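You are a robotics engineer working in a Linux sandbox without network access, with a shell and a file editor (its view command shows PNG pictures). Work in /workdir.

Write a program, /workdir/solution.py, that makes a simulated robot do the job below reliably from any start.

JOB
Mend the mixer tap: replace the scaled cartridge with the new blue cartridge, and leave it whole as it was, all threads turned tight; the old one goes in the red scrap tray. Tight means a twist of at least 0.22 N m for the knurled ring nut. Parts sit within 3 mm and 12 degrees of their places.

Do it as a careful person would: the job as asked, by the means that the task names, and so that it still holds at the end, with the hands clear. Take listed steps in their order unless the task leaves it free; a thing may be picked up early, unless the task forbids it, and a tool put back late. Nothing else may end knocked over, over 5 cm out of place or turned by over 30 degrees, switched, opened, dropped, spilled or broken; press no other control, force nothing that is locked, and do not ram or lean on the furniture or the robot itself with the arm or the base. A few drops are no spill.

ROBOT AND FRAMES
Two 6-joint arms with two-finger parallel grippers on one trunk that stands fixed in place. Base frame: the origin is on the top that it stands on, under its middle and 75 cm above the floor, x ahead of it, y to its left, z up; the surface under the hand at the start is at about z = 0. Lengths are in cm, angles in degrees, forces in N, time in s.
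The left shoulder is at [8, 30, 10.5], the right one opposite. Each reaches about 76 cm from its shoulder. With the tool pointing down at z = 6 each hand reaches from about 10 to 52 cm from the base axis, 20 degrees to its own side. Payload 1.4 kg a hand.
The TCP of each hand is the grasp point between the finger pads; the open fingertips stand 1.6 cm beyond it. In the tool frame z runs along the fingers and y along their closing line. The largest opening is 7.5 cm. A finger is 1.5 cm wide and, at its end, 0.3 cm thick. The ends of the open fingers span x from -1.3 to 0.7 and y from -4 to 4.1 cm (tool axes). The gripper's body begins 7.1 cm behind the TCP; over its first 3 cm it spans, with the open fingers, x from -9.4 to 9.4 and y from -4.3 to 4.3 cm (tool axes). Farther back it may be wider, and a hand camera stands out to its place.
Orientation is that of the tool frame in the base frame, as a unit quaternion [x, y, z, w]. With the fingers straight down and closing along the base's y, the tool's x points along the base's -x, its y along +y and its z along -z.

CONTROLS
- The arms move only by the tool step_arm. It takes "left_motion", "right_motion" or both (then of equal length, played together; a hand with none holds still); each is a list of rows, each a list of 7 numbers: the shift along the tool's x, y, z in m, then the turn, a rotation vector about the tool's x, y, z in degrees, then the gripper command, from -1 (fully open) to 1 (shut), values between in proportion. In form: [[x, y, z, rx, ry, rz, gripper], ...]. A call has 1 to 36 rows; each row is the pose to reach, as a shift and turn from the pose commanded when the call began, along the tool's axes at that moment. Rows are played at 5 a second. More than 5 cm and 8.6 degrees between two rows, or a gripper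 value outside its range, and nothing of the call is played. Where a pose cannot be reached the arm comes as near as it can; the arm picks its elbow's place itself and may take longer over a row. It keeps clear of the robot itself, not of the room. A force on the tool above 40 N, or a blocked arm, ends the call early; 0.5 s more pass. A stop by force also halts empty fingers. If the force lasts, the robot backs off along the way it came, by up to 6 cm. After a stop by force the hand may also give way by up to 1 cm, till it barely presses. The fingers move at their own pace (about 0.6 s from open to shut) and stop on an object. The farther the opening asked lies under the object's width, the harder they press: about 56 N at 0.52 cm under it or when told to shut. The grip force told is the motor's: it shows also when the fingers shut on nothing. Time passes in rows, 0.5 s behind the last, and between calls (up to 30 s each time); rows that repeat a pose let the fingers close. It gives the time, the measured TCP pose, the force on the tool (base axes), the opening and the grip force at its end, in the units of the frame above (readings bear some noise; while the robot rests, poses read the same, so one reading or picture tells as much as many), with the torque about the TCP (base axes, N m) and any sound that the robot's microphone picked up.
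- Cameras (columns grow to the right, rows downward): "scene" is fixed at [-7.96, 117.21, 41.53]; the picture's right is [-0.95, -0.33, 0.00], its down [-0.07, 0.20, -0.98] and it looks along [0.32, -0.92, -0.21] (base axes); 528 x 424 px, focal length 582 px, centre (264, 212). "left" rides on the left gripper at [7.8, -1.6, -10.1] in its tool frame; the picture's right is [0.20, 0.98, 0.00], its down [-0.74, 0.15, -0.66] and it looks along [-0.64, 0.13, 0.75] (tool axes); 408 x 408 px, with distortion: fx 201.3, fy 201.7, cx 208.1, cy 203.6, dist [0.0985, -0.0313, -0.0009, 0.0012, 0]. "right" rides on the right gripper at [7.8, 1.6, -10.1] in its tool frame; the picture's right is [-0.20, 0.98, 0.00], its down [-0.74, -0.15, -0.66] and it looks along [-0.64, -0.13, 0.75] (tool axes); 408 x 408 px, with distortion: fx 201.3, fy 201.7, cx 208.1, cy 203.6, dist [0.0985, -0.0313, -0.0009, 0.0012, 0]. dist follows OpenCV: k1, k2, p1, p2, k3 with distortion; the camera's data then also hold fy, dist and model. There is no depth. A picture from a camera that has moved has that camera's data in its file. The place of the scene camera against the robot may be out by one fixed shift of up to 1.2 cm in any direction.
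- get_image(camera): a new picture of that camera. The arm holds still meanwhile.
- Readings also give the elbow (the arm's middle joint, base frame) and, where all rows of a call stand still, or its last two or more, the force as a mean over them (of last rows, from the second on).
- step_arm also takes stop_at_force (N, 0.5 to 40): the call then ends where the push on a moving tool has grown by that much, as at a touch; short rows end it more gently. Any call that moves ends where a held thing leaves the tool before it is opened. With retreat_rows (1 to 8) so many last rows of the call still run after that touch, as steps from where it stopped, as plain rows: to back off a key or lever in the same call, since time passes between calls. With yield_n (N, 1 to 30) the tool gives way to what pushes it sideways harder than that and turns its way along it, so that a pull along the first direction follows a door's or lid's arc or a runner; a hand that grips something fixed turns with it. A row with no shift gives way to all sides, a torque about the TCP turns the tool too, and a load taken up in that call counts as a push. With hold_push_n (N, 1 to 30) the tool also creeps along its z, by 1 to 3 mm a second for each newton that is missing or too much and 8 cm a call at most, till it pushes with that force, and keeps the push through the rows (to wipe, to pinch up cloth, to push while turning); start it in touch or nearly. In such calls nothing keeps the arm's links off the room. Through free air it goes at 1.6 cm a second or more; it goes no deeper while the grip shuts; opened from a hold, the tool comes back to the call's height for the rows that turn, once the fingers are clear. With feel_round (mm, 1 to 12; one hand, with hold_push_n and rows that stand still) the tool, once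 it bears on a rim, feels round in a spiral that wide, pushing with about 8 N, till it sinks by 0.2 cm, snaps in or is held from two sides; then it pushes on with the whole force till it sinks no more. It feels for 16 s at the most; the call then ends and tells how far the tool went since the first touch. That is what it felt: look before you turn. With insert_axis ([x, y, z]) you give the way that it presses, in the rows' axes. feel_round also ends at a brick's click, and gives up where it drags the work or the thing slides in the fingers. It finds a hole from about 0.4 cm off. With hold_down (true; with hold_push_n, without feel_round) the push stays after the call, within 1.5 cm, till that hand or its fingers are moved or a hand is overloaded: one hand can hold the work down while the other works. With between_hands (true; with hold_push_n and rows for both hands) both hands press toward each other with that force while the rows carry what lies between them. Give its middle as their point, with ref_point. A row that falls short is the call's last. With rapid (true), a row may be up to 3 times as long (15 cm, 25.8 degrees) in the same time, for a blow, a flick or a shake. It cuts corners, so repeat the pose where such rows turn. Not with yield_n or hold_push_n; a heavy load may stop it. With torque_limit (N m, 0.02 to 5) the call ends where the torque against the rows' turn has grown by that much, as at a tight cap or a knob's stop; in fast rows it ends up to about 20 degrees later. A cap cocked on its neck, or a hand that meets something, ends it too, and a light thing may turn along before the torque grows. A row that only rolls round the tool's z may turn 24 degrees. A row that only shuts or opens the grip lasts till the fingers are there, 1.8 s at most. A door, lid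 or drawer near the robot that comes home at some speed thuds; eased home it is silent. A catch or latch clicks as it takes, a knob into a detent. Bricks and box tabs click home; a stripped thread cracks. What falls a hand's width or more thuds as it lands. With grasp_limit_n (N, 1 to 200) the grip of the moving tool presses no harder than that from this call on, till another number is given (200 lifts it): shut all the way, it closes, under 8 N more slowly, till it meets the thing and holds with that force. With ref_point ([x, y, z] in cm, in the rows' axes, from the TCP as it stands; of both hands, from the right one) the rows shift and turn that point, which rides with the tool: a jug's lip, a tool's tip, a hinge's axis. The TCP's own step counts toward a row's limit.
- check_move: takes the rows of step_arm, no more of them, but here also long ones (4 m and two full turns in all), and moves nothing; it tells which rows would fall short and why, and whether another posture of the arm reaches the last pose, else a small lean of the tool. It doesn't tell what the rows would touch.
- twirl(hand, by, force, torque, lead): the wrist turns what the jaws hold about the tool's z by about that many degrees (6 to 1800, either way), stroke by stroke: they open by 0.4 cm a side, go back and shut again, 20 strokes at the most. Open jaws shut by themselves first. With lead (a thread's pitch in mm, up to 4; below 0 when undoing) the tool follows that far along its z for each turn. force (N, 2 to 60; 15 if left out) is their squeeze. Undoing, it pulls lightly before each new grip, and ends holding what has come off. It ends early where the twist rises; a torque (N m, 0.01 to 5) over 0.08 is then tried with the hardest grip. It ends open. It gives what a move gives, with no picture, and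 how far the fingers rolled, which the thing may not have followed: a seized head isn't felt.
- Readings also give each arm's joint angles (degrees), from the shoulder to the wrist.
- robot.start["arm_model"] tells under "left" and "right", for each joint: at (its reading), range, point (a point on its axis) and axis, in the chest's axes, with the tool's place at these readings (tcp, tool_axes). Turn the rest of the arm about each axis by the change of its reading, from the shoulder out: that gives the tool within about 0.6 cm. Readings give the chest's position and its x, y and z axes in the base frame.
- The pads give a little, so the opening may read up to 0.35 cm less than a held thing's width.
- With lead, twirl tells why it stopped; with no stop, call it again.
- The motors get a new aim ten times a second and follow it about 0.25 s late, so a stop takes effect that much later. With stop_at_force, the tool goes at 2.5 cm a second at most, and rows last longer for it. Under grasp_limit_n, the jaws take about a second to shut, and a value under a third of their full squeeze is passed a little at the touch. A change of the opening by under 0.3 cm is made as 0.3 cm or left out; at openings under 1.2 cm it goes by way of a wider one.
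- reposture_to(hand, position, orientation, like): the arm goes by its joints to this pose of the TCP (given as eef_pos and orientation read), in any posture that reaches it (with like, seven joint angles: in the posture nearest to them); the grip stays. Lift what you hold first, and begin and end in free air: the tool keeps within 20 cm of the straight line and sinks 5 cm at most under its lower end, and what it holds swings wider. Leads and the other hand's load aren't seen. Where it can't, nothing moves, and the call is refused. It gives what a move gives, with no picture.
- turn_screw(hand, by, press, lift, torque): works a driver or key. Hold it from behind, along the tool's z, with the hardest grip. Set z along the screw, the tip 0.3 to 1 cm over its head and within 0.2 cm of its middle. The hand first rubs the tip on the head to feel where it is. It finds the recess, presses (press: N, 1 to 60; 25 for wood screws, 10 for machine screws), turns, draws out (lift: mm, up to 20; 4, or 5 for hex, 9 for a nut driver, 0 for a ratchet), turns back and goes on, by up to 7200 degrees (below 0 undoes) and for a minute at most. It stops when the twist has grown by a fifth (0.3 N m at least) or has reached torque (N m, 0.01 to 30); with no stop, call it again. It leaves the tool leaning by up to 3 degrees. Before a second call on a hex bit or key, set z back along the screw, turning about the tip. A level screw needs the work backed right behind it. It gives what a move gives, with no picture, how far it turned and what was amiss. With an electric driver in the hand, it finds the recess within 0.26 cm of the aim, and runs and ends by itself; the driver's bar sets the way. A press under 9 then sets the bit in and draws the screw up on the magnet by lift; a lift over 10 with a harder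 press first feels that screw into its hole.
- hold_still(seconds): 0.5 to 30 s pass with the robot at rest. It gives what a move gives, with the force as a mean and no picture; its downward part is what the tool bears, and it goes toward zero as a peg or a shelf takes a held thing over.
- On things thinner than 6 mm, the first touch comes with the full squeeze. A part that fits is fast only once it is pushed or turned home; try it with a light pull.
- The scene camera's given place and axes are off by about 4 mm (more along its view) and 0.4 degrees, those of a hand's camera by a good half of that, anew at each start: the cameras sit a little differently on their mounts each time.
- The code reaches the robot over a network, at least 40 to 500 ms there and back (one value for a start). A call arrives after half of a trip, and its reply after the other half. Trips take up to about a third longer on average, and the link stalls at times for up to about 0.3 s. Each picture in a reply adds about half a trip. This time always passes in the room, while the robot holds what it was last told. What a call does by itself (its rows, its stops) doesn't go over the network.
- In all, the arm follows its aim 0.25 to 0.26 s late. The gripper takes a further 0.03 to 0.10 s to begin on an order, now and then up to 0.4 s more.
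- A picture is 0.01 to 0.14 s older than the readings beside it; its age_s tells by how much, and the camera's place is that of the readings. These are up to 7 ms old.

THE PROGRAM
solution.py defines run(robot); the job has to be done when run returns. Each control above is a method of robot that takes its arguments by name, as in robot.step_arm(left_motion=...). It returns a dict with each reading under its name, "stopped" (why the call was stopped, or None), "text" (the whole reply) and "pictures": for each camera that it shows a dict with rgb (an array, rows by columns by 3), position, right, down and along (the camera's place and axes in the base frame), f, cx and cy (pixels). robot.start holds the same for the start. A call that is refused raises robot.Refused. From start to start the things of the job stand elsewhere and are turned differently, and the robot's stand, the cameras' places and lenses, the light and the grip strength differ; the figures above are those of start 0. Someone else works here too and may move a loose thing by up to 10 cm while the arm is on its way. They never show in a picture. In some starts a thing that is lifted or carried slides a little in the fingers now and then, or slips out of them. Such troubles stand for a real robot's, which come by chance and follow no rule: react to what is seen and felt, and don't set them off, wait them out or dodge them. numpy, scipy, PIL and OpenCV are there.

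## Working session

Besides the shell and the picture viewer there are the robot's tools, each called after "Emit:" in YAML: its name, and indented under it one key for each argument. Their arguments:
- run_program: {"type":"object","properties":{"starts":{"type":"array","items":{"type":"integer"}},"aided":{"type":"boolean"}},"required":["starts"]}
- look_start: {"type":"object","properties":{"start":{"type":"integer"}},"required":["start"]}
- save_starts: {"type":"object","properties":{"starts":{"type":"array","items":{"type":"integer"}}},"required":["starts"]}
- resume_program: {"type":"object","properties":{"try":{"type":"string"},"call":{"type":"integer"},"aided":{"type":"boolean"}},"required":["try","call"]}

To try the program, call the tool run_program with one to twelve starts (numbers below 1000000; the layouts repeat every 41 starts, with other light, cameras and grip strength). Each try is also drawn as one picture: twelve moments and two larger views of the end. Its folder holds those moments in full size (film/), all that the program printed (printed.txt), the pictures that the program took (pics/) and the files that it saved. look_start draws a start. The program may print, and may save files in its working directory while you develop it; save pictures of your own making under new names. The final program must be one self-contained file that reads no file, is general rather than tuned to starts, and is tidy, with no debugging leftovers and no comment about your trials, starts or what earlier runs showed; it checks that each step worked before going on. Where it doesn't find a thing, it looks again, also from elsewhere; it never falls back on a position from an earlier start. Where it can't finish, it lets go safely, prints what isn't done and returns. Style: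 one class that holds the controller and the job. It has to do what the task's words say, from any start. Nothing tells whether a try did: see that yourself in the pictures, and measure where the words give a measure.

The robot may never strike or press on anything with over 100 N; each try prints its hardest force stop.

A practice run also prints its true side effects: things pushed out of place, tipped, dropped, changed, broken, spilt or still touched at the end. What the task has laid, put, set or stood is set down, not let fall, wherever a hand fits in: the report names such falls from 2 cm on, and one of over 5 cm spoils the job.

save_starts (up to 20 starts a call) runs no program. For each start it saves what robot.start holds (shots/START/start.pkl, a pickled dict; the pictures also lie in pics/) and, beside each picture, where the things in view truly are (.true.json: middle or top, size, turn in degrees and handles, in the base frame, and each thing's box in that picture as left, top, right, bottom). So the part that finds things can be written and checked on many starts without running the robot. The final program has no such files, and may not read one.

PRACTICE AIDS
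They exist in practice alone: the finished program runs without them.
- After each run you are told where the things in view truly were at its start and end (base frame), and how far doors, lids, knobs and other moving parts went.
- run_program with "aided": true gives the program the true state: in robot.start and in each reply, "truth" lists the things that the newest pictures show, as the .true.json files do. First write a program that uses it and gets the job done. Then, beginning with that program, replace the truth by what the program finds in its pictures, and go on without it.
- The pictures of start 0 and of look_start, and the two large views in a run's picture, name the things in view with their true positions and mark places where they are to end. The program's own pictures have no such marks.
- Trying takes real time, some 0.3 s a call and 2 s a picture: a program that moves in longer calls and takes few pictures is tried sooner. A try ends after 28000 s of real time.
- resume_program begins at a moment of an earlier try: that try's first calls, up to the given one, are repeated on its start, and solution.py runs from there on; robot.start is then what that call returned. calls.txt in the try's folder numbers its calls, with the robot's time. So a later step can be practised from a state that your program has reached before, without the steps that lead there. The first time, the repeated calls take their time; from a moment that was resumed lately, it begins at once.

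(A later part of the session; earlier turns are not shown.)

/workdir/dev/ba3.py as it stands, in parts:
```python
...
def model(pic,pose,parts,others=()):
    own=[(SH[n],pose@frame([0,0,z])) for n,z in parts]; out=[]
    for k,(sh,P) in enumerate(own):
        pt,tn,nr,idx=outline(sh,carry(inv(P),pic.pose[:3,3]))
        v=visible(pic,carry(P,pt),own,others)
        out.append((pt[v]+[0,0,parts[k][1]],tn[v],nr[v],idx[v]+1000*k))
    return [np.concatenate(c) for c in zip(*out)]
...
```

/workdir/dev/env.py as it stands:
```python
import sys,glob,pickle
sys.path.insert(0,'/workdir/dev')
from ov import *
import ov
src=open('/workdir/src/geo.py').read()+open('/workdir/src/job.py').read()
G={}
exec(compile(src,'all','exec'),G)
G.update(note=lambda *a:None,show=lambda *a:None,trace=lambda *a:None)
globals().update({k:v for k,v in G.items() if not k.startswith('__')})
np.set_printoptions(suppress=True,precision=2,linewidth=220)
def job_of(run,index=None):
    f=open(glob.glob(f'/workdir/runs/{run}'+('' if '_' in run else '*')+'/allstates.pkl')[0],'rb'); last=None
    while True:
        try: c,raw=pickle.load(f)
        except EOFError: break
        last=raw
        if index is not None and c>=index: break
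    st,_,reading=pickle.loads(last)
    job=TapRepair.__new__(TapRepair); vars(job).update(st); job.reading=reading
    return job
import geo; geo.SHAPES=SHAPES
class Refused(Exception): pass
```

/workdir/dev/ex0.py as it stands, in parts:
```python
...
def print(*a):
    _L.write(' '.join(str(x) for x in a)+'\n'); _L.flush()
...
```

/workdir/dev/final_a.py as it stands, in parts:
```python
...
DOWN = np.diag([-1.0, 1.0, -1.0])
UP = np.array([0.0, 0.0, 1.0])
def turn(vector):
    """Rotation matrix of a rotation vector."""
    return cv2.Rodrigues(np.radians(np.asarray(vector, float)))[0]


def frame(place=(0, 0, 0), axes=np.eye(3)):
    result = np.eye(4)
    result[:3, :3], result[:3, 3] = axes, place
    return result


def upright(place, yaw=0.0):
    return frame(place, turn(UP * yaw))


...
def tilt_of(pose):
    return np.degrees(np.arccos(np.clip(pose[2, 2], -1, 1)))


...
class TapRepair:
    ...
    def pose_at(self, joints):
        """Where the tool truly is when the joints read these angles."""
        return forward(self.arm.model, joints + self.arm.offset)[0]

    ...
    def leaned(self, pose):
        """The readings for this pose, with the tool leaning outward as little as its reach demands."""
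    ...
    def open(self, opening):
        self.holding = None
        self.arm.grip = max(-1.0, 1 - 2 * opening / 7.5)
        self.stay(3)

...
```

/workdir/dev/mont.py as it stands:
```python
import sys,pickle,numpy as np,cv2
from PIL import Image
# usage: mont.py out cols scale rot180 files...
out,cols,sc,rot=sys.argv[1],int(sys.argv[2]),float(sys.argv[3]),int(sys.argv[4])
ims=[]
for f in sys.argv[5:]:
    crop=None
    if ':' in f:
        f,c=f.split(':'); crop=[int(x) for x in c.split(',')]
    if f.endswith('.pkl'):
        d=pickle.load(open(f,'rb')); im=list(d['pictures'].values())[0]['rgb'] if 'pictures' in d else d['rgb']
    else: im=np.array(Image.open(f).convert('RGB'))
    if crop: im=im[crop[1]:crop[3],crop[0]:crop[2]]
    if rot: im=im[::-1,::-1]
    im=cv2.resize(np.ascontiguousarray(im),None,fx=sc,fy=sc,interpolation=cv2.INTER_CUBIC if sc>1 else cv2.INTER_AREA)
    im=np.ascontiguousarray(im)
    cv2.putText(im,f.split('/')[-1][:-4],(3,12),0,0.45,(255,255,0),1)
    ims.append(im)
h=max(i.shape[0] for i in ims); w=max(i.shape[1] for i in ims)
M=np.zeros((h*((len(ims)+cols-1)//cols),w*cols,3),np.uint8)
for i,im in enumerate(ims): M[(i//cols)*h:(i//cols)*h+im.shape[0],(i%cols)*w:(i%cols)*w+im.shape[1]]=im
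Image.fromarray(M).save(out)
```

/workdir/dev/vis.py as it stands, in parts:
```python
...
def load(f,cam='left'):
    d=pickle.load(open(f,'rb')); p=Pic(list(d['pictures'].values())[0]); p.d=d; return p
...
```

View /tmp/a.png

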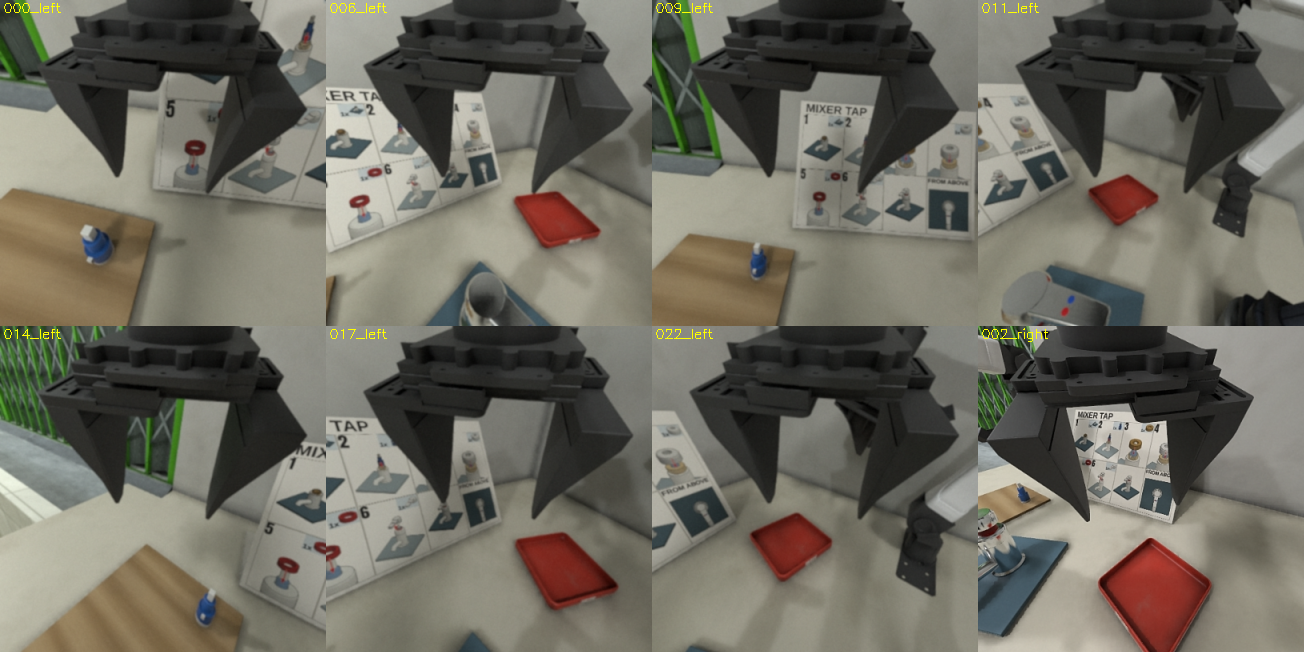

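```bash
cd /workdir && P=runs/033_start23/pics; ls $P | grep png | sed 's/.png//' | tr '\n' ' ' | cut -c1-1500; grep -n "=====" runs/034_start23/log.txt; awk '/===== 7/{p=1} /===== 8/{p=0} p' runs/034_start23/log.txt | grep -E "spot|tint|GRASP|held" | head; grep -E "hypothesis|examined|search|tint" runs/034_start23/log.txt | head -40
```

```text
000_left 000_right 000_scene 002_right 006_left 009_left 012_left 014_left 017_left 020_left 022_left 025_left 028_left 030_left 033_left 036_left 039_left 042_left 052_left 060_left 063_left 065_left 081_left 083_left 094_left 104_left 107_left 109_left 123_left 125_left 135_left 142_left 144_left 147_left 159_left 161_left 172_left 194_left 220_left 244_left 266_left 287_left 309_left 333_left 335_left 337_left 352_left 354_left 356_left 365_left 372_left 374_left 376_left 398_left 400_left 415_left 419_left 423_left 427_left 431_left 435_left 439_left 443_left 448_left 452_left 456_left 460_left 464_left 468_left 472_left 476_left 480_left 485_left 489_left 493_left 497_left 502_left 506_left 510_left 514_left 518_left 522_left 527_left 531_left 535_left 539_left 543_left 547_left 551_left 555_left 559_left 563_left 568_left 572_left 576_left 581_left 585_left 589_left 593_left 597_left 601_left 605_left 609_left 614_left 618_left 622_left 626_left 630_left 634_left 638_left 642_left 646_left 650_left 654_left 659_left 664_left 668_left 672_left 676_left 680_left 684_left 688_left 692_left 696_left 700_left 704_left 708_left 713_left 717_left 721_left 725_left 729_left 733_left 738_left 742_left 746_left 750_left 754_left 758_left 762_left 767_left 771_left 775_left 779_left 783_left 787_left 791_left 795_left 799_left 803_left 807_left 811_left 816_left 820_left 825_left 829_left 833_left 837_left 841_left 845_left 849_left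 853_left 857_left 861_left 865_left 869_left 873
3:===== 0 look_round [] call 0 cpu 0.54
73:===== 1 remove ['lever'] call 29 cpu 11.64
137:===== 2 remove ['collar'] call 62 cpu 13.13
197:===== 3 remove ['dome'] call 93 cpu 14.15
259:===== 4 remove ['nut'] call 125 cpu 15.06
600:===== 5 choose_scrap_hand [] call 305 cpu 19.03
602:===== 6 scrap [] call 305 cpu 19.42
742:===== 7 refit ['new cartridge'] call 384 cpu 29.34
980:===== 8 refit ['nut'] call 460 cpu 41.54
1317:===== 9 refit ['dome'] call 625 cpu 44.31
1427:===== 10 refit ['collar'] call 672 cpu 45.67
1548:===== 11 refit ['lever'] call 723 cpu 47.43
1668:===== 12 rest [] call 775 cpu 50.24
GRASP new cartridge [-0.   -0.1   5.15  0.    0.   90.  ]
spot new cartridge [37.93 27.34  1.23] -81.12 tilt 0.00 moved [0. 0. 0.] support 0.00
  tint new cartridge [0.59 0.24]
  tint new cartridge [-1.   -0.48]
  tint new cartridge [0.04 0.02]
  tint new cartridge [-1.06 -0.51]
  tint new cartridge [-0.95 -0.44]
  tint new cartridge [-1.08 -0.52]
  tint new cartridge [-1.04 -0.49]
  tint new cartridge [-1.04 -0.5 ]
  tint new cartridge [-0.95 -0.43]
  tint new cartridge [0.06 0.06]
  tint new cartridge [0.06 0.06]
  tint new cartridge [-0.96 -0.43]
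search new cartridge [32.35 32.22 -1.39] [(array([37.73, 27.4 ,  4.58]), 27), (array([37.72, 27.4 ,  4.58]), 27), (array([26.21,  5.1 ,  0.25]), 20)]
  tint new cartridge [-1.04 -0.5 ]
  tint new cartridge [-0.95 -0.44]
  tint new cartridge [-1.11 -0.55]
  hypothesis [37.93 27.34  4.66] tilt 0.78 yaw 6.39 ['s0.87 e37', 's0.71 e39', 's0.82 e40'] 115.85 3
  tint new cartridge [-1.02 -0.48]
  hypothesis [39.57 27.38  2.67] tilt 90.15 yaw 9.39 ['s0.54 e3', 's0.20 e-24', 's0.25 e-24'] -44.74 1
  hypothesis [39.56 27.51  2.67] tilt 89.90 yaw 14.95 ['s0.47 e0', 's0.18 e-25', 's0.24 e-24'] -49.02 0
  tint new cartridge [-1.04 -0.5 ]
  tint new cartridge [-0.96 -0.45]
  tint new cartridge [-1.09 -0.54]
  hypothesis [37.92 27.33  4.69] tilt 0.91 yaw 2.39 ['s0.85 e37', 's0.71 e38', 's0.80 e39'] 112.67 3
  hypothesis [38.03 25.8   2.59] tilt 89.76 yaw 109.79 ['s0.29 e-21', 's0.28 e-12', 's0.29 e-19'] -52.58 0
  hypothesis [37.57 26.63  2.57] tilt 89.55 yaw -102.92 ['s0.24 e-25', 's0.29 e-14', 's0.22 e-26'] -65.09 0
  tint new cartridge [-1.03 -0.49]
  tint new cartridge [-0.97 -0.45]
  tint new cartridge [-1.11 -0.55]
  hypothesis [37.94 27.35  4.64] tilt 0.67 yaw 8.88 ['s0.87 e37', 's0.70 e39', 's0.84 e42'] 116.93 3
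  hypothesis [38.08 27.09  2.54] tilt 90.54 yaw -55.55 ['s0.26 e-19', 's0.15 e-37', 's0.34 e-15'] -72.06 0
  hypothesis [37.82 25.85  2.73] tilt 90.09 yaw 38.20 ['s0.22 e-26', 's0.12 e-40', 's0.30 e-19'] -84.14 0
examined new cartridge [37.94 27.35  4.64] tilt 0.67 yaw 8.88 score 116.93
  tint lever [ 0.01 -0.03]
  tint collar [1.58 1.4 ]
  tint dome [-0.01  0.04]
  tint nut [1.4 0.3]
  tint old cartridge [0.59 0.24]
  tint new cartridge [0.59 0.24]
search new cartridge [37.97 27.37  1.23] [(array([26.24,  4.98,  0.29]), 20)]
  tint new cartridge [-1.   -0.48]
  tint new cartridge [0.04 0.02]
search new cartridge [44.84 26.6   0.  ] [(array([37.98, 27.53,  4.66]), 58), (array([26.24,  4.98,  0.29]), 20)]
  tint new cartridge [-1.06 -0.51]
  tint new cartridge [-0.95 -0.44]
  tint new cartridge [-1.08 -0.52]
  hypothesis [37.93 27.41  4.63] tilt 0.78 yaw 0.72 ['s0.81 e35', 's0.79 e40', 's0.83 e41'] 115.28 3
  tint new cartridge [-1.04 -0.49]
```

```bash
cd /workdir && sed -n 728,775p runs/034_start23/log.txt | cut -c1-330; sed -n 385,400p runs/033_start23/calls.txt;  P=runs/033_start23/pics; python3 dev/mont.py /tmp/a.png 4 0.8 1 $P/374_left.png $P/376_left.png $P/398_left.png $P/400_left.png $P/415_left.png $P/419_left.png $P/423_left.png $P/427_left.png $P/431_left.png $P/435_left.png $P/439_left.png $P/443_left.png
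```

```text
    #377 t581.7 n2 l [ 24.18 -13.24   5.57] err [-0.01  0.1   0.54] [-0.1 -0.1 -0.3] F [2.2, -5.7, 8.6] T [0.08, 0.0, 0.05] w 1.55 55.10  
  sink -0.30 0.24 [-0.01  0.1 ]
    #378 t583.0 n3 l [ 24.18 -13.24   6.16] err [ 0.12 -0.27  0.38] [-1.  -0.5 -0.4] F [-4.2, 8.9, -2.7] T [-0.04, -0.02, 0.09] w 1.55 55.40  
    #379 t584.7 n4 l [ 24.18 -13.24   6.16] err [ 0.12 -0.29  0.34] [-1.  -0.3 -0.3] F [-4.1, 9.8, -1.7] T [-0.05, -0.04, 0.08] w 3.04 0.10  
    #380 t586.8 n7 l [ 24.18 -13.24   9.66] err [ 0.1  -0.32  0.4 ] [-1.3 -0.5 -0.4] F [-4.2, 9.3, -3.8] T [-0.05, -0.03, 0.01] w 3.04 0.00  
      truth scale.cart [25.2, -13.3, 3.8] y-118 t0
spot old cartridge [ 24.3  -13.68   1.25] -120.42 tilt 0.18 moved [-0.07  0.2  -0.08] support 0.59
      [fit067]
  tint old cartridge [0.59 0.24]
    #382 t589.0 n7 l [ 24.28 -13.56  18.  ] err [ 0.05 -0.09 -6.6 ] [ 7.4  3.2 -0. ] F [-2.6, 7.9, -2.2] T [0.0, -0.01, 0.04] w 3.04 0.10  ['left hand out of reach, approached as far as the arm can: row 2 (row 2: the arm would meet the other arm; short by 1.6 cm and 0.0 degrees)']
    #383 t590.7 n15 l [18.15  0.4  25.  ] err [  6.   -13.65 -14.02] [ 4.8  2.5 -5.9] F [0.1, 1.1, -3.5] T [0.1, 0.03, 0.01] w 7.50 0.00  ['left hand out of reach, approached as far as the arm can: row 1 (row 1: the arm would meet the other arm; short by 1.3 cm and 0.0 degrees)']
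slab tray [ 26.25 -17.5 ] -141.00 0.58
fits 0.93 60.49 [ 25.78 -16.95   0.45] -147.16 0.29
      [fit068]
===== 7 refit ['new cartridge'] call 384 cpu 29.34
GRASP new cartridge [-0.   -0.1   5.15  0.    0.   90.  ]
    #385 t592.6 n6 l [ 24.15 -13.25  18.  ] err [ 0.   -0.   -7.02] [ 7.4  3.1 -0. ] F [-1.8, 2.1, -2.2] T [0.04, 0.02, 0.01] w 7.50 0.00  ['left hand out of reach, approached as far as the arm can: row 1 (row 1: the arm would meet the other arm; short by 1.4 cm and 0.0 degrees)']
    #387 t594.9 n32 l [37.82 27.32  9.88] err [-13.67 -40.47   1.16] [ -7.7 -10.2 -81.9] F [1.8, -6.3, 2.3] T [0.06, 0.0, -0.04] w 3.81 0.10  ['left hand out of reach, approached as far as the arm can: row 1 (row 1: the arm would meet the other arm; short by 1.2 cm and 0.0 degrees)']
spot new cartridge [37.93 27.34  1.23] -81.12 tilt 0.00 moved [0. 0. 0.] support 0.00
      [fit069]
    #389 t596.2 n6 l [ 24.15 -13.14  18.  ] err [ 0.   -0.   -6.96] [ 8.3  3.5 -0. ] F [2.4, -6.7, 2.2] T [0.01, -0.01, -0.03] w 3.81 0.10  ['left hand out of reach, approached as far as the arm can: row 1 (row 1: the arm would meet the other arm; short by 1.4 cm and 0.0 degrees)']
    #391 t598.5 n27 l [34.98 27.61 19.  ] err [-10.77 -40.87  -7.66] [ -6.5  -6.7 -68.5] F [-3.7, 9.6, -4.4] T [-0.02, -0.03, -0.01] w 7.50 0.00  ['left hand out of reach, approached as far as the arm can: row 1 (row 1: the arm would meet the other arm; short by 1.2 cm and 0.0 degrees)']
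  tint new cartridge [0.59 0.24]
search new cartridge [37.97 27.37  1.23] [(array([26.24,  4.98,  0.29]), 20)]
      [fit070]
    #393 t601.1 n6 l [ 24.21 -13.25  18.  ] err [ 0.   -0.   -6.66] [ 7.4  3.1 -0. ] F [-3.8, 9.5, -4.2] T [-0.07, -0.01, -0.02] w 7.50 0.00  ['left hand out of reach, approached as far as the arm can: row 1 (row 1: the arm would meet the other arm; short by 1.3 cm and 0.0 degrees)']
    #395 t608.1 n27 l [41.5  26.86 19.  ] err [-0.11  0.03 -0.18] [-0.1  0.6 -0.5] F [3.6, 0.5, 1.2] T [-0.02, 0.04, -0.05] w 7.50 0.10  
  tint new cartridge [-1.   -0.48]
  tint new cartridge [0.04 0.02]
search new cartridge [44.84 26.6   0.  ] [(array([37.98, 27.53,  4.66]), 58), (array([26.24,  4.98,  0.29]), 20)]
      [fit071]
    #397 t613.0 n11 l [34.99 27.76 12.5 ] err [-0.12 -0.02 -0.04] [-0.1  0.4 -0.5] F [5.6, -1.0, 1.7] T [-0.02, 0.01, -0.02] w 7.50 0.10  
    #399 t618.6 n23 l [36.74 24.8  12.5 ] err [-0.3  -0.01 -0.02] [-0.2  0.4 -0.6] F [5.7, 0.5, 2.8] T [-0.01, 0.07, -0.1] w 7.50 0.00  
    #401 t626.0 n32 l [37.18 30.42 12.5 ] err [-0.2  -0.05 -0.01] [-0.2  0.6  0.5] F [4.3, -0.6, 1.5] T [-0.03, 0.03, 0.07] w 7.50 0.00  
      [fit072]
      [fit073]
      [fit074]
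  tint new cartridge [-1.06 -0.51]
  tint new cartridge [-0.95 -0.44]
  tint new cartridge [-1.08 -0.52]
  hypothesis [37.93 27.41  4.63] tilt 0.78 yaw 0.72 ['s0.81 e35', 's0.79 e40', 's0.83 e41'] 115.28 3
  tint new cartridge [-1.04 -0.49]
  hypothesis [37.81 27.43  4.61] tilt 11.70 yaw 3.63 ['s0.73 e30', 's0.48 e6', 's0.47 e7'] 33.63 1
  tint new cartridge [-1.04 -0.5 ]
  tint new cartridge [-0.92 -0.44]
  tint new cartridge [-1.09 -0.54]
  hypothesis [37.95 27.42  4.58] tilt 0.70 yaw 5.59 ['s0.87 e37', 's0.79 e41', 's0.85 e43'] 120.12 3
  hypothesis [38.09 27.44  4.29] tilt 26.84 yaw 0.46 ['s0.48 e10', 's0.22 e-25', 's0.30 e-23'] -47.79 0
385 592.7 s step_arm
386 592.9 s get_image
387 595.1 s step_arm
388 596.2 s step_arm
389 596.4 s get_image
390 598.6 s step_arm
391 599.8 s step_arm
392 600.0 s get_image
393 602.2 s step_arm
394 603.5 s step_arm
395 603.8 s get_image
396 605.9 s step_arm
397 607.1 s step_arm
398 607.2 s get_image
399 609.5 s step_arm
400 610.7 s step_arm
```

View /tmp/a.png

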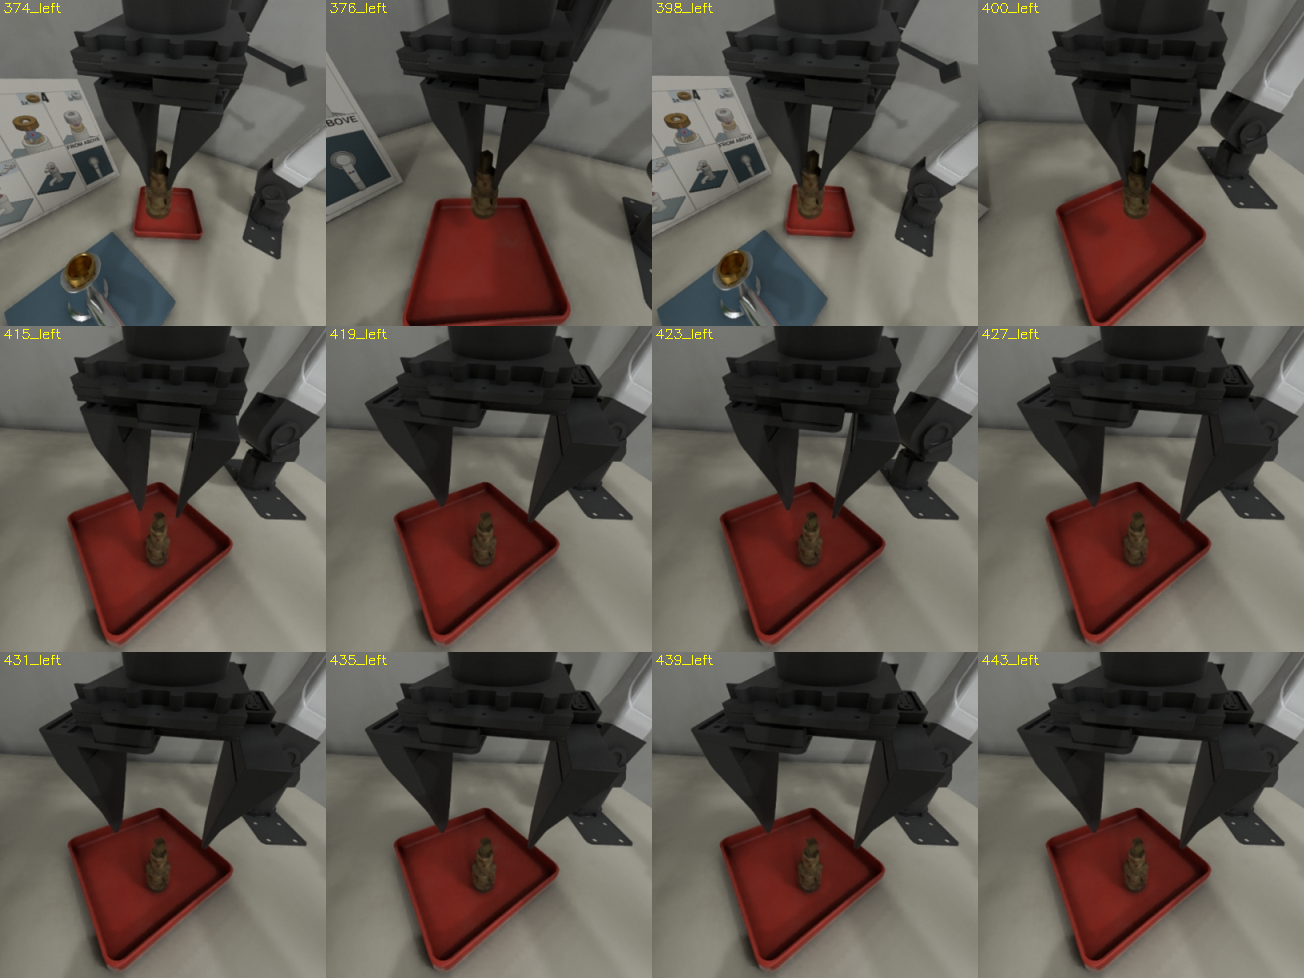

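```bash
cd /workdir && grep -h -o "out of reach, approached[^;]*" runs/0[23]*/log.txt | sed 's/row [0-9]*//g' | sort | uniq -c; grep -c "out of reach, approached" runs/0[23]*/log.txt | grep -v ":0"; python3 - <<'E'
import json
t=json.load(open('/workdir/shots/0/pics/000_left.true.json')); t=t['things'] if isinstance(t,dict) else t
for x in t: print(x)
E
P=runs/033_start25/pics; ls $P | grep png | sort -n | tail -24 | tr '\n' ' '; python3 dev/mont.py /tmp/a.png 4 0.8 1 $(ls $P | grep png | sort -n | sed -n '19,26p' | sed "s#^#$P/#") $(ls $P | grep png | sort -n | tail -4 | sed "s#^#$P/#")
```

```text
      1 out of reach, approached as far as the arm can:  (: joint 4 at its end (1 is at the shoulder)
      1 out of reach, approached as far as the arm can:  (: the arm can't take that pose from this posture
     81 out of reach, approached as far as the arm can:  (: the arm would meet the other arm
     35 out of reach, approached as far as the arm can:  (: the arm would meet the robot's body
runs/020_start41/log.txt:1
runs/021_start44/log.txt:26
runs/021_start46/log.txt:26
runs/021_start48/log.txt:5
runs/022_start48/log.txt:1
runs/024_start58/log.txt:21
runs/034_start23/log.txt:38
{'name': 'mixer tap', 'centre': [30.4, 15.0, 4.9], 'size': [17.0, 17.4, 9.7], 'yaw': -64.0, 'tilt': 0, 'foot_top_z': [0.0, 9.7], 'box': [-2, -8, 189, 109]}
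{'name': 'blue cartridge', 'centre': [36.5, 39.3, 4.5], 'size': [2.5, 2.8, 6.8], 'yaw': -102.0, 'tilt': 0, 'foot_top_z': [1.1, 8.0], 'box': [298, 113, 359, 165]}
{'name': 'red collar ring', 'centre': [32.0, 15.8, 11.2], 'size': [2.6, 2.7, 0.9], 'yaw': -64.0, 'tilt': 0, 'foot_top_z': [10.8, 11.7]}
{'name': 'dome cover', 'centre': [32.0, 15.8, 9.6], 'size': [4.6, 4.6, 2.2], 'yaw': -64.0, 'tilt': 0, 'foot_top_z': [8.5, 10.8]}
{'name': 'mixer lever', 'centre': [29.5, 14.6, 13.2], 'size': [3.8, 9.4, 2.4], 'yaw': -64.0, 'tilt': 0, 'foot_top_z': [12.0, 14.4]}
{'name': 'red scrap tray', 'top': [30.2, -8.5, 0.4], 'size': [14.2, 14.2], 'yaw': -78.0}
{'name': 'mixer tap leaflet', 'centre': [56.8, 15.6, 13.3], 'size': [42.0, 19.3, 26.5], 'yaw': -91.0, 'tilt': 0, 'foot_top_z': [0.0, 26.5], 'box': [-2, 145, 250, 414]}
{'name': 'spare parts board', 'centre': [31.1, 46.5, 0.6], 'size': [22.0, 24.0, 1.1], 'yaw': -102.0, 'tilt': 0, 'foot_top_z': [0.0, 1.1], 'box': [241, -9, 420, 217]}
{'name': 'red scrap tray', 'centre': [30.2, -8.5, 1.1], 'size': [15.0, 15.0, 2.2], 'yaw': -78.0, 'tilt': 0, 'foot_top_z': [0.0, 2.2]}
488_left.png 490_left.png 492_left.png 495_left.png 497_left.png 499_left.png 501_left.png 503_left.png 505_left.png 507_left.png 509_left.png 511_left.png 513_left.png 515_left.png 518_left.png 520_left.png 522_left.png 524_left.png 526_left.png 528_left.png 530_left.png 532_left.png 534_left.png 536_left.png 
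```

View /tmp/a.png

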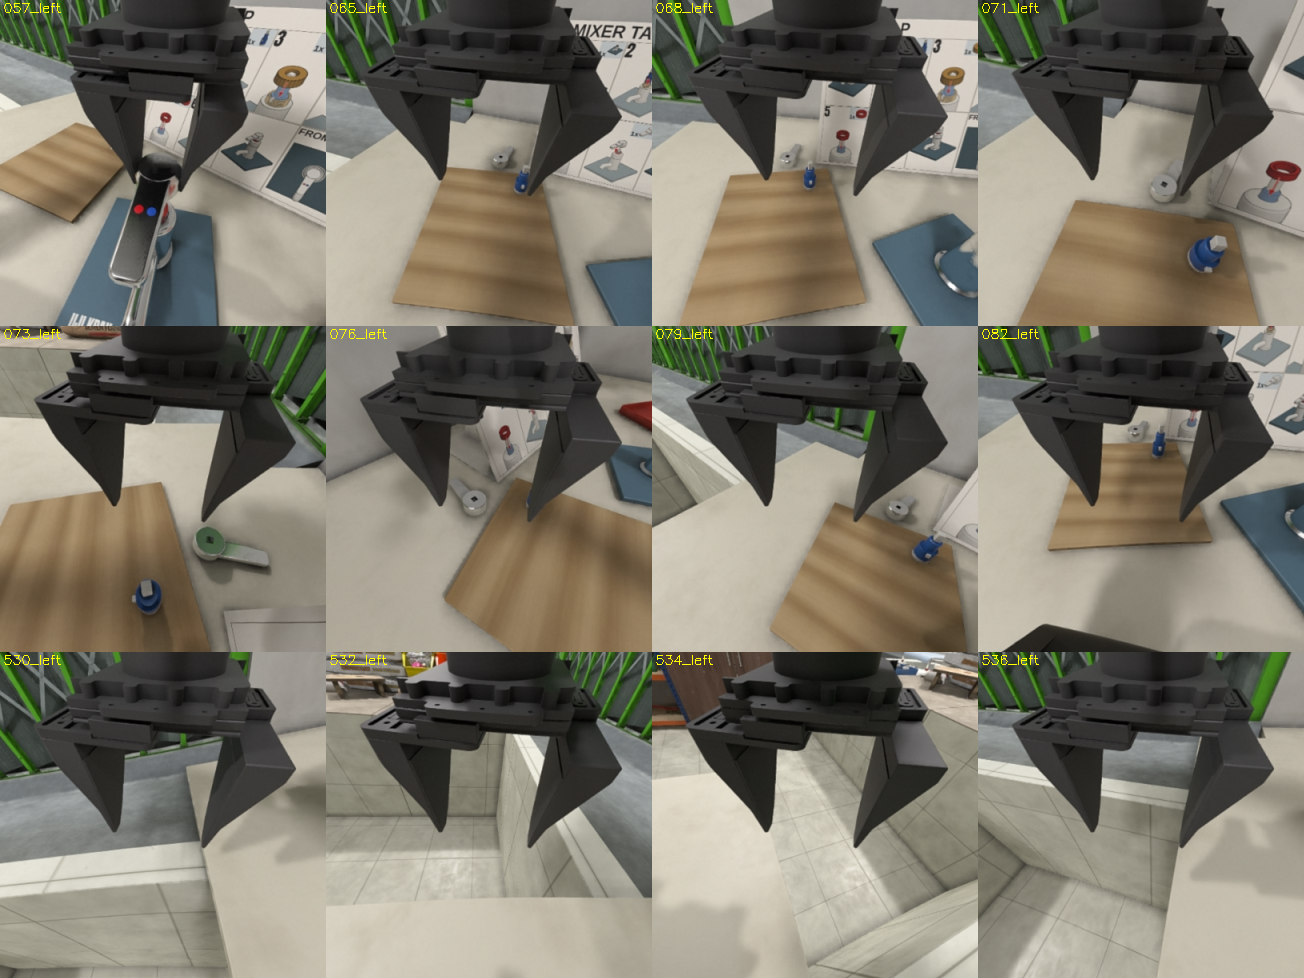

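```bash
cd /workdir && for r in 021_start44 021_start46 024_start58 021_start48; do echo == $r; grep "out of reach, approached" runs/$r/log.txt | sed 's/F \[.*row [0-9]*: / /' | cut -c1-170 | head -14; done; cat > /tmp/p.py <<'E'
import sys; sys.path.insert(0,'/workdir/dev')
from env import *
job=job_of('034_start23',100)
for hand in('right',):
    job.arm=a=job.arms[hand]; print(a.model.range.T, a.model.point)
    for r,z in((18,24),(14,40),(14,45),(12,48),(14,50),(10,50),(16,52),(10,55)):
        try: j=job.leaned(upright(a.base+UP*z)@frame([r,0,0],DOWN))
        except Exception as e: print(r,z,e); continue
        pose=job.pose_at(j)
        axes,shift,pts=np.eye(3),np.zeros(3),[]
        for axis,point,angle in zip(a.model.axis,a.model.point,j-a.model.at):
            at=axes@point+shift; pts.append(at); axes=axes@turn(axis*angle); shift=at-axes@point
        print(r,z,j,'lean',round(180-tilt_of(pose)),'elbow',pts[2],'wrist',pts[4],'cam',(pose@a.mount)[:3,3])
E
python3 /tmp/p.py
```

```text
== 021_start44
    #146 t337.7 n16 l [-1.12 -4.42 12.5 ] err [3.91 2.25 6.  ] [-6.2  1.2  5.9]  the arm would meet the robot's body; short by 1.5 cm and 2.0 degrees)"]
    #149 t341.2 n20 l [-4.28 -5.78 12.5 ] err [3.27 1.99 5.84] [ -6.7  -0.7 -32.7]  the arm would meet the robot's body; short by 0.7 cm and 5.0 degrees)"]
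    #153 t345.3 n26 l [ 1.24 -6.93 12.5 ] err [-1.23  3.39  5.7 ] [-4.6  5.6 76.2]  the arm would meet the robot's body; short by 0.2 cm and 4.0 degrees)"]
    #157 t350.9 n14 l [  4.03 -16.4   12.5 ] err [-1.34  2.62  5.68] [-4.4  0.8 -0.5]  the arm would meet the other arm; short by 0.8 cm and 1.0 degrees)']
    #163 t360.9 n32 l [  6.76 -18.49  12.5 ] err [-4.51  2.06  5.78] [-5.5 27.1 97.9]  the arm would meet the other arm; short by 0.5 cm and 7.0 degrees)']
    #219 t540.6 n26 l [ 6.86 34.15 12.5 ] err [-0.02  0.44  5.88] [15.1 -1.7 -2. ]  the arm would meet the robot's body; short by 0.5 cm and 2.0 degrees)"]
    #248 t630.8 n20 l [  4.02 -16.42  12.5 ] err [0.09 0.65 5.66] [-9.4  0.4 -0. ]  the arm would meet the other arm; short by 0.4 cm and 0.0 degrees)']
    #254 t640.8 n32 l [  6.75 -18.51  12.5 ] err [-4.35  2.37  5.38] [-5.4 25.8 94.5]  the arm would meet the other arm; short by 0.3 cm and 4.0 degrees)']
    #276 t711.5 n23 l [ 9.89 31.12 12.5 ] err [-0.17 -0.05  2.7 ] [ 2.4 -7.9  0.1]  the arm would meet the robot's body; short by 1.4 cm and 2.0 degrees)"]
    #307 t810.7 n23 l [-4.36 -6.07 12.5 ] err [1.96 1.55 5.53] [ -7.5  -1.4 -48.1]  the arm would meet the robot's body; short by 0.4 cm and 6.0 degrees)"]
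    #311 t814.7 n23 l [ 1.16 -7.21 12.5 ] err [-2.13  2.84  5.38] [-5.3  5.4 66.1]  the arm would meet the robot's body; short by 0.2 cm and 4.0 degrees)"]
    #315 t819.1 n19 l [22.86 15.87 19.  ] err [-23.33 -20.25  -1.07] [ -3.   -1.3 -65.1]  the arm would meet the robot's body; short by 2.0 cm and 3.0 degrees)"]
    #319 t826.6 n14 l [  2.89 -19.38  12.5 ] err [-1.75  5.27  5.65] [-0.8 -0.4 -4.7]  the arm would meet the other arm; short by 0.4 cm and 1.0 degrees)']
    #323 t829.8 n20 l [ -0.05 -21.17  12.5 ] err [1.02 6.61 5.87] [ -5.7 -21.8 -69.9]  the arm would meet the other arm; short by 0.3 cm and 4.0 degrees)']
== 021_start46
    #274 t791.7 n32 l [  8.4  -18.53  12.5 ] err [-0.01 -0.07  0.88] [-1.5 -0.   0.5]  the arm would meet the other arm; short by 0.8 cm and 1.0 degrees)']
    #276 t795.3 n5 l [  8.39 -18.6   18.  ] err [-0.02 -0.11 -0.93] [ 0.8  0.3 -0. ]  the arm would meet the other arm; short by 0.9 cm and 1.0 degrees)']
    #277 t796.7 n21 l [34.74  3.07 17.  ] err [-26.44 -21.47  -0.21] [   4.   -20.2 -114.2]  the arm would meet the other arm; short by 0.8 cm and 1.0 degrees)']
    #279 t798.2 n2 l [  8.3 -18.4  18. ] err [-0.   -0.   -1.21] [2.  0.1 0. ]  the arm would meet the other arm; short by 1.2 cm and 2.0 degrees)']
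    #281 t800.4 n27 l [31.57 -2.4  18.  ] err [-23.2  -15.77  -1.03] [  11.   -37.  -161.1]  the arm would meet the other arm; short by 0.8 cm and 1.0 degrees)']
    #283 t801.9 n2 l [  8.37 -18.17  18.  ] err [-0.01 -0.17 -0.88] [ 0.5  0.1 -0.1]  the arm would meet the other arm; short by 1.0 cm and 1.0 degrees)']
    #285 t804.1 n20 l [38.11  3.78 17.  ] err [-29.7  -22.14   0.45] [ -8.4  -3.5 -46.6]  the arm would meet the other arm; short by 0.3 cm and 0.0 degrees)']
    #287 t806.0 n2 l [  8.41 -18.36  18.  ] err [-0.   -0.02 -0.52] [1. 0. 0.]  the arm would meet the other arm; short by 0.5 cm and 1.0 degrees)']
    #368 t1097.9 n32 l [  8.47 -18.51  12.5 ] err [-0.02 -0.08  0.58] [-1.2 -0.2  0.5]  the arm would meet the other arm; short by 0.4 cm and 1.0 degrees)', 'stops so far
    #370 t1100.8 n5 l [  8.45 -18.6   18.  ] err [ 0.    0.01 -4.93] [6.  0.3 0. ]  the arm would meet the other arm; short by 1.2 cm and 0.0 degrees)', 'stops so far: 1,
    #371 t1102.2 n28 l [11.51 20.47 12.5 ] err [ -3.06 -39.06   0.57] [ -8.9 -12.2 -99.5]  the arm would meet the other arm; short by 1.3 cm and 0.0 degrees)', 'stops so 
    #373 t1107.7 n5 l [  8.45 -18.59  18.  ] err [-0.03  0.14 -0.95] [ 2.2  0.5 -0.2]  the arm would meet the other arm; short by 0.5 cm and 1.0 degrees)', 'the left fore
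    #375 t1109.8 n21 l [24.01 -1.18 19.  ] err [-15.6  -17.3   -1.89] [  0.9 -19.8 -97.5]  the arm would meet the other arm; short by 0.7 cm and 1.0 degrees)', 'stops so 
    #377 t1114.3 n2 l [  8.41 -18.47  18.  ] err [ 0.    0.02 -0.92] [2.  0.1 0. ]  the arm would meet the other arm; short by 0.9 cm and 2.0 degrees)', 'stops so far: 1,
== 024_start58
    #60 t250.8 n15 l [16.15 24.86  6.15] err [ 0.6  -0.07  3.62] [0.7 0.1 0.1]  the arm would meet the robot's body; short by 0.9 cm and 0.0 degrees)", 'head pan, tilt: [
    #62 t253.2 n9 l [16.09 24.33  4.63] err [0.5  0.19 3.  ] [-0.9  0.6 -1.4]  the arm would meet the robot's body; short by 0.4 cm and 0.0 degrees)", 'head pan, tilt: [-
    #63 t254.3 n9 l [16.09 24.33  3.33] err [0.53 0.17 4.26] [-0.9  0.6 -1.4]  the arm would meet the robot's body; short by 0.7 cm and 0.0 degrees)", 'head pan, tilt: [-
    #64 t255.7 n3 l [16.09 24.33  3.33] err [0.53 0.17 4.26] [-0.9  0.6 -1.4]  the arm would meet the robot's body; short by 2.7 cm and 1.0 degrees)", 'head pan, tilt: [-
    #65 t256.8 n3 l [16.09 24.33  3.33] err [0.53 0.17 4.26] [-0.9  0.6 -1.4]  the arm would meet the robot's body; short by 2.7 cm and 1.0 degrees)", 'head pan, tilt: [-
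    #66 t258.0 n3 l [16.09 24.33  3.33] err [0.53 0.17 4.26] [-0.9  0.6 -1.4]  the arm would meet the robot's body; short by 2.7 cm and 1.0 degrees)", 'head pan, tilt: [-
    #67 t259.3 n3 l [16.09 24.33  3.33] err [0.53 0.17 4.26] [-0.9  0.6 -1.4]  the arm would meet the robot's body; short by 2.7 cm and 1.0 degrees)", 'head pan, tilt: [-
    #69 t261.2 n2 l [16.08 24.3   7.29] err [0.53 0.19 0.3 ] [-0.7  0.6 -1.6]  the arm would meet the robot's body; short by 0.7 cm and 2.0 degrees)", 'head pan, tilt: [-
    #70 t262.3 n2 l [16.08 24.3   6.99] err [0.53 0.19 0.6 ] [-0.7  0.6 -1.6]  the arm would meet the robot's body; short by 1.2 cm and 2.0 degrees)", 'head pan, tilt: [-
    #71 t263.5 n2 l [16.08 24.3   6.69] err [0.53 0.19 0.9 ] [-0.7  0.6 -1.6]  the arm would meet the robot's body; short by 1.0 cm and 2.0 degrees)", 'head pan, tilt: [-
    #72 t264.7 n2 l [16.08 24.3   6.39] err [0.53 0.19 1.2 ] [-0.7  0.6 -1.6]  the arm would meet the robot's body; short by 1.3 cm and 2.0 degrees)", 'head pan, tilt: [-
    #73 t265.8 n3 l [16.08 24.3   6.09] err [0.53 0.19 1.5 ] [-0.7  0.6 -1.6]  the arm would meet the robot's body; short by 0.7 cm and 1.0 degrees)", 'head pan, tilt: [-
    #74 t267.0 n3 l [16.08 24.3   5.79] err [0.53 0.19 1.8 ] [-0.7  0.6 -1.6]  the arm would meet the robot's body; short by 0.9 cm and 1.0 degrees)", 'head pan, tilt: [-
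    #75 t268.2 n3 l [16.08 24.3   5.49] err [0.53 0.19 2.1 ] [-0.7  0.6 -1.6]  the arm would meet the robot's body; short by 1.1 cm and 1.0 degrees)", 'head pan, tilt: [-
== 021_start48
    #602 t1901.6 n18 l [10.88 32.56 12.5 ] err [ 0.22 -0.11  1.96] [  5.6 -11.1  -0.7]  the arm would meet the robot's body; short by 0.4 cm and 2.0 degrees)"]
    #621 t1963.3 n18 l [10.87 32.52 12.5 ] err [ 1.06 -0.1   5.84] [  8.6 -18.7  -4.9]  joint 4 at its end (1 is at the shoulder); short by 0.9 cm and 5.0 degrees)']
    #640 t2021.5 n18 l [10.86 32.58 12.5 ] err [ 0.03 -0.02  3.41] [  8.9 -16.8  -0.3]  the arm would meet the robot's body; short by 0.6 cm and 3.0 degrees)"]
    #653 t2059.2 n18 l [10.89 32.57 12.5 ] err [0.1  0.1  2.89] [  8.7 -16.4   0.8]  the arm would meet the robot's body; short by 1.4 cm and 6.0 degrees)"]
    #672 t2121.3 n18 l [10.84 32.55 12.5 ] err [ 0.23 -0.07  2.15] [  6.3 -11.8  -0.5]  the arm would meet the robot's body; short by 0.6 cm and 3.0 degrees)"]
[[-148.  -88.    2.  -88.    2. -118.]
 [ 173.  118.  175.   88.  178.  118.]] [[  5.99 -30.     6.41]
 [  7.99 -29.99  10.5 ]
 [ 19.07 -29.96  34.46]
 [ 44.16 -29.88  37.15]
 [ 48.16 -29.87  29.78]
 [ 44.24 -29.85  26.22]]
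18 24 [  0.02 -23.28  95.57  85.72  90.     0.01] lean 22 elbow [ -2.45 -30.    34.75] wrist [ 25.5  -30.    42.54] cam [ 12.66 -28.33  30.35]
14 40 a place is out of reach
14 45 a place is out of reach
12 48 a place is out of reach
14 50 a place is out of reach
10 50 a place is out of reach
16 52 a place is out of reach
10 55 a place is out of reach
```

```bash
cd /workdir && ls shots/3/pics 2>/dev/null | head -3; python3 - <<'E'
import pickle,numpy as np,cv2
from PIL import Image
ims=[cv2.resize(pickle.load(open(f'/workdir/shots/{n}/start.pkl','rb'))['pictures']['scene']['rgb'],None,fx=.6,fy=.6,interpolation=cv2.INTER_AREA) for n in range(12)]
Image.fromarray(np.vstack([np.hstack(ims[k:k+4]) for k in (0,4,8)])).save('/tmp/a.png')
E
```

```text
000_left.json
000_left.png
000_left.true.json
```

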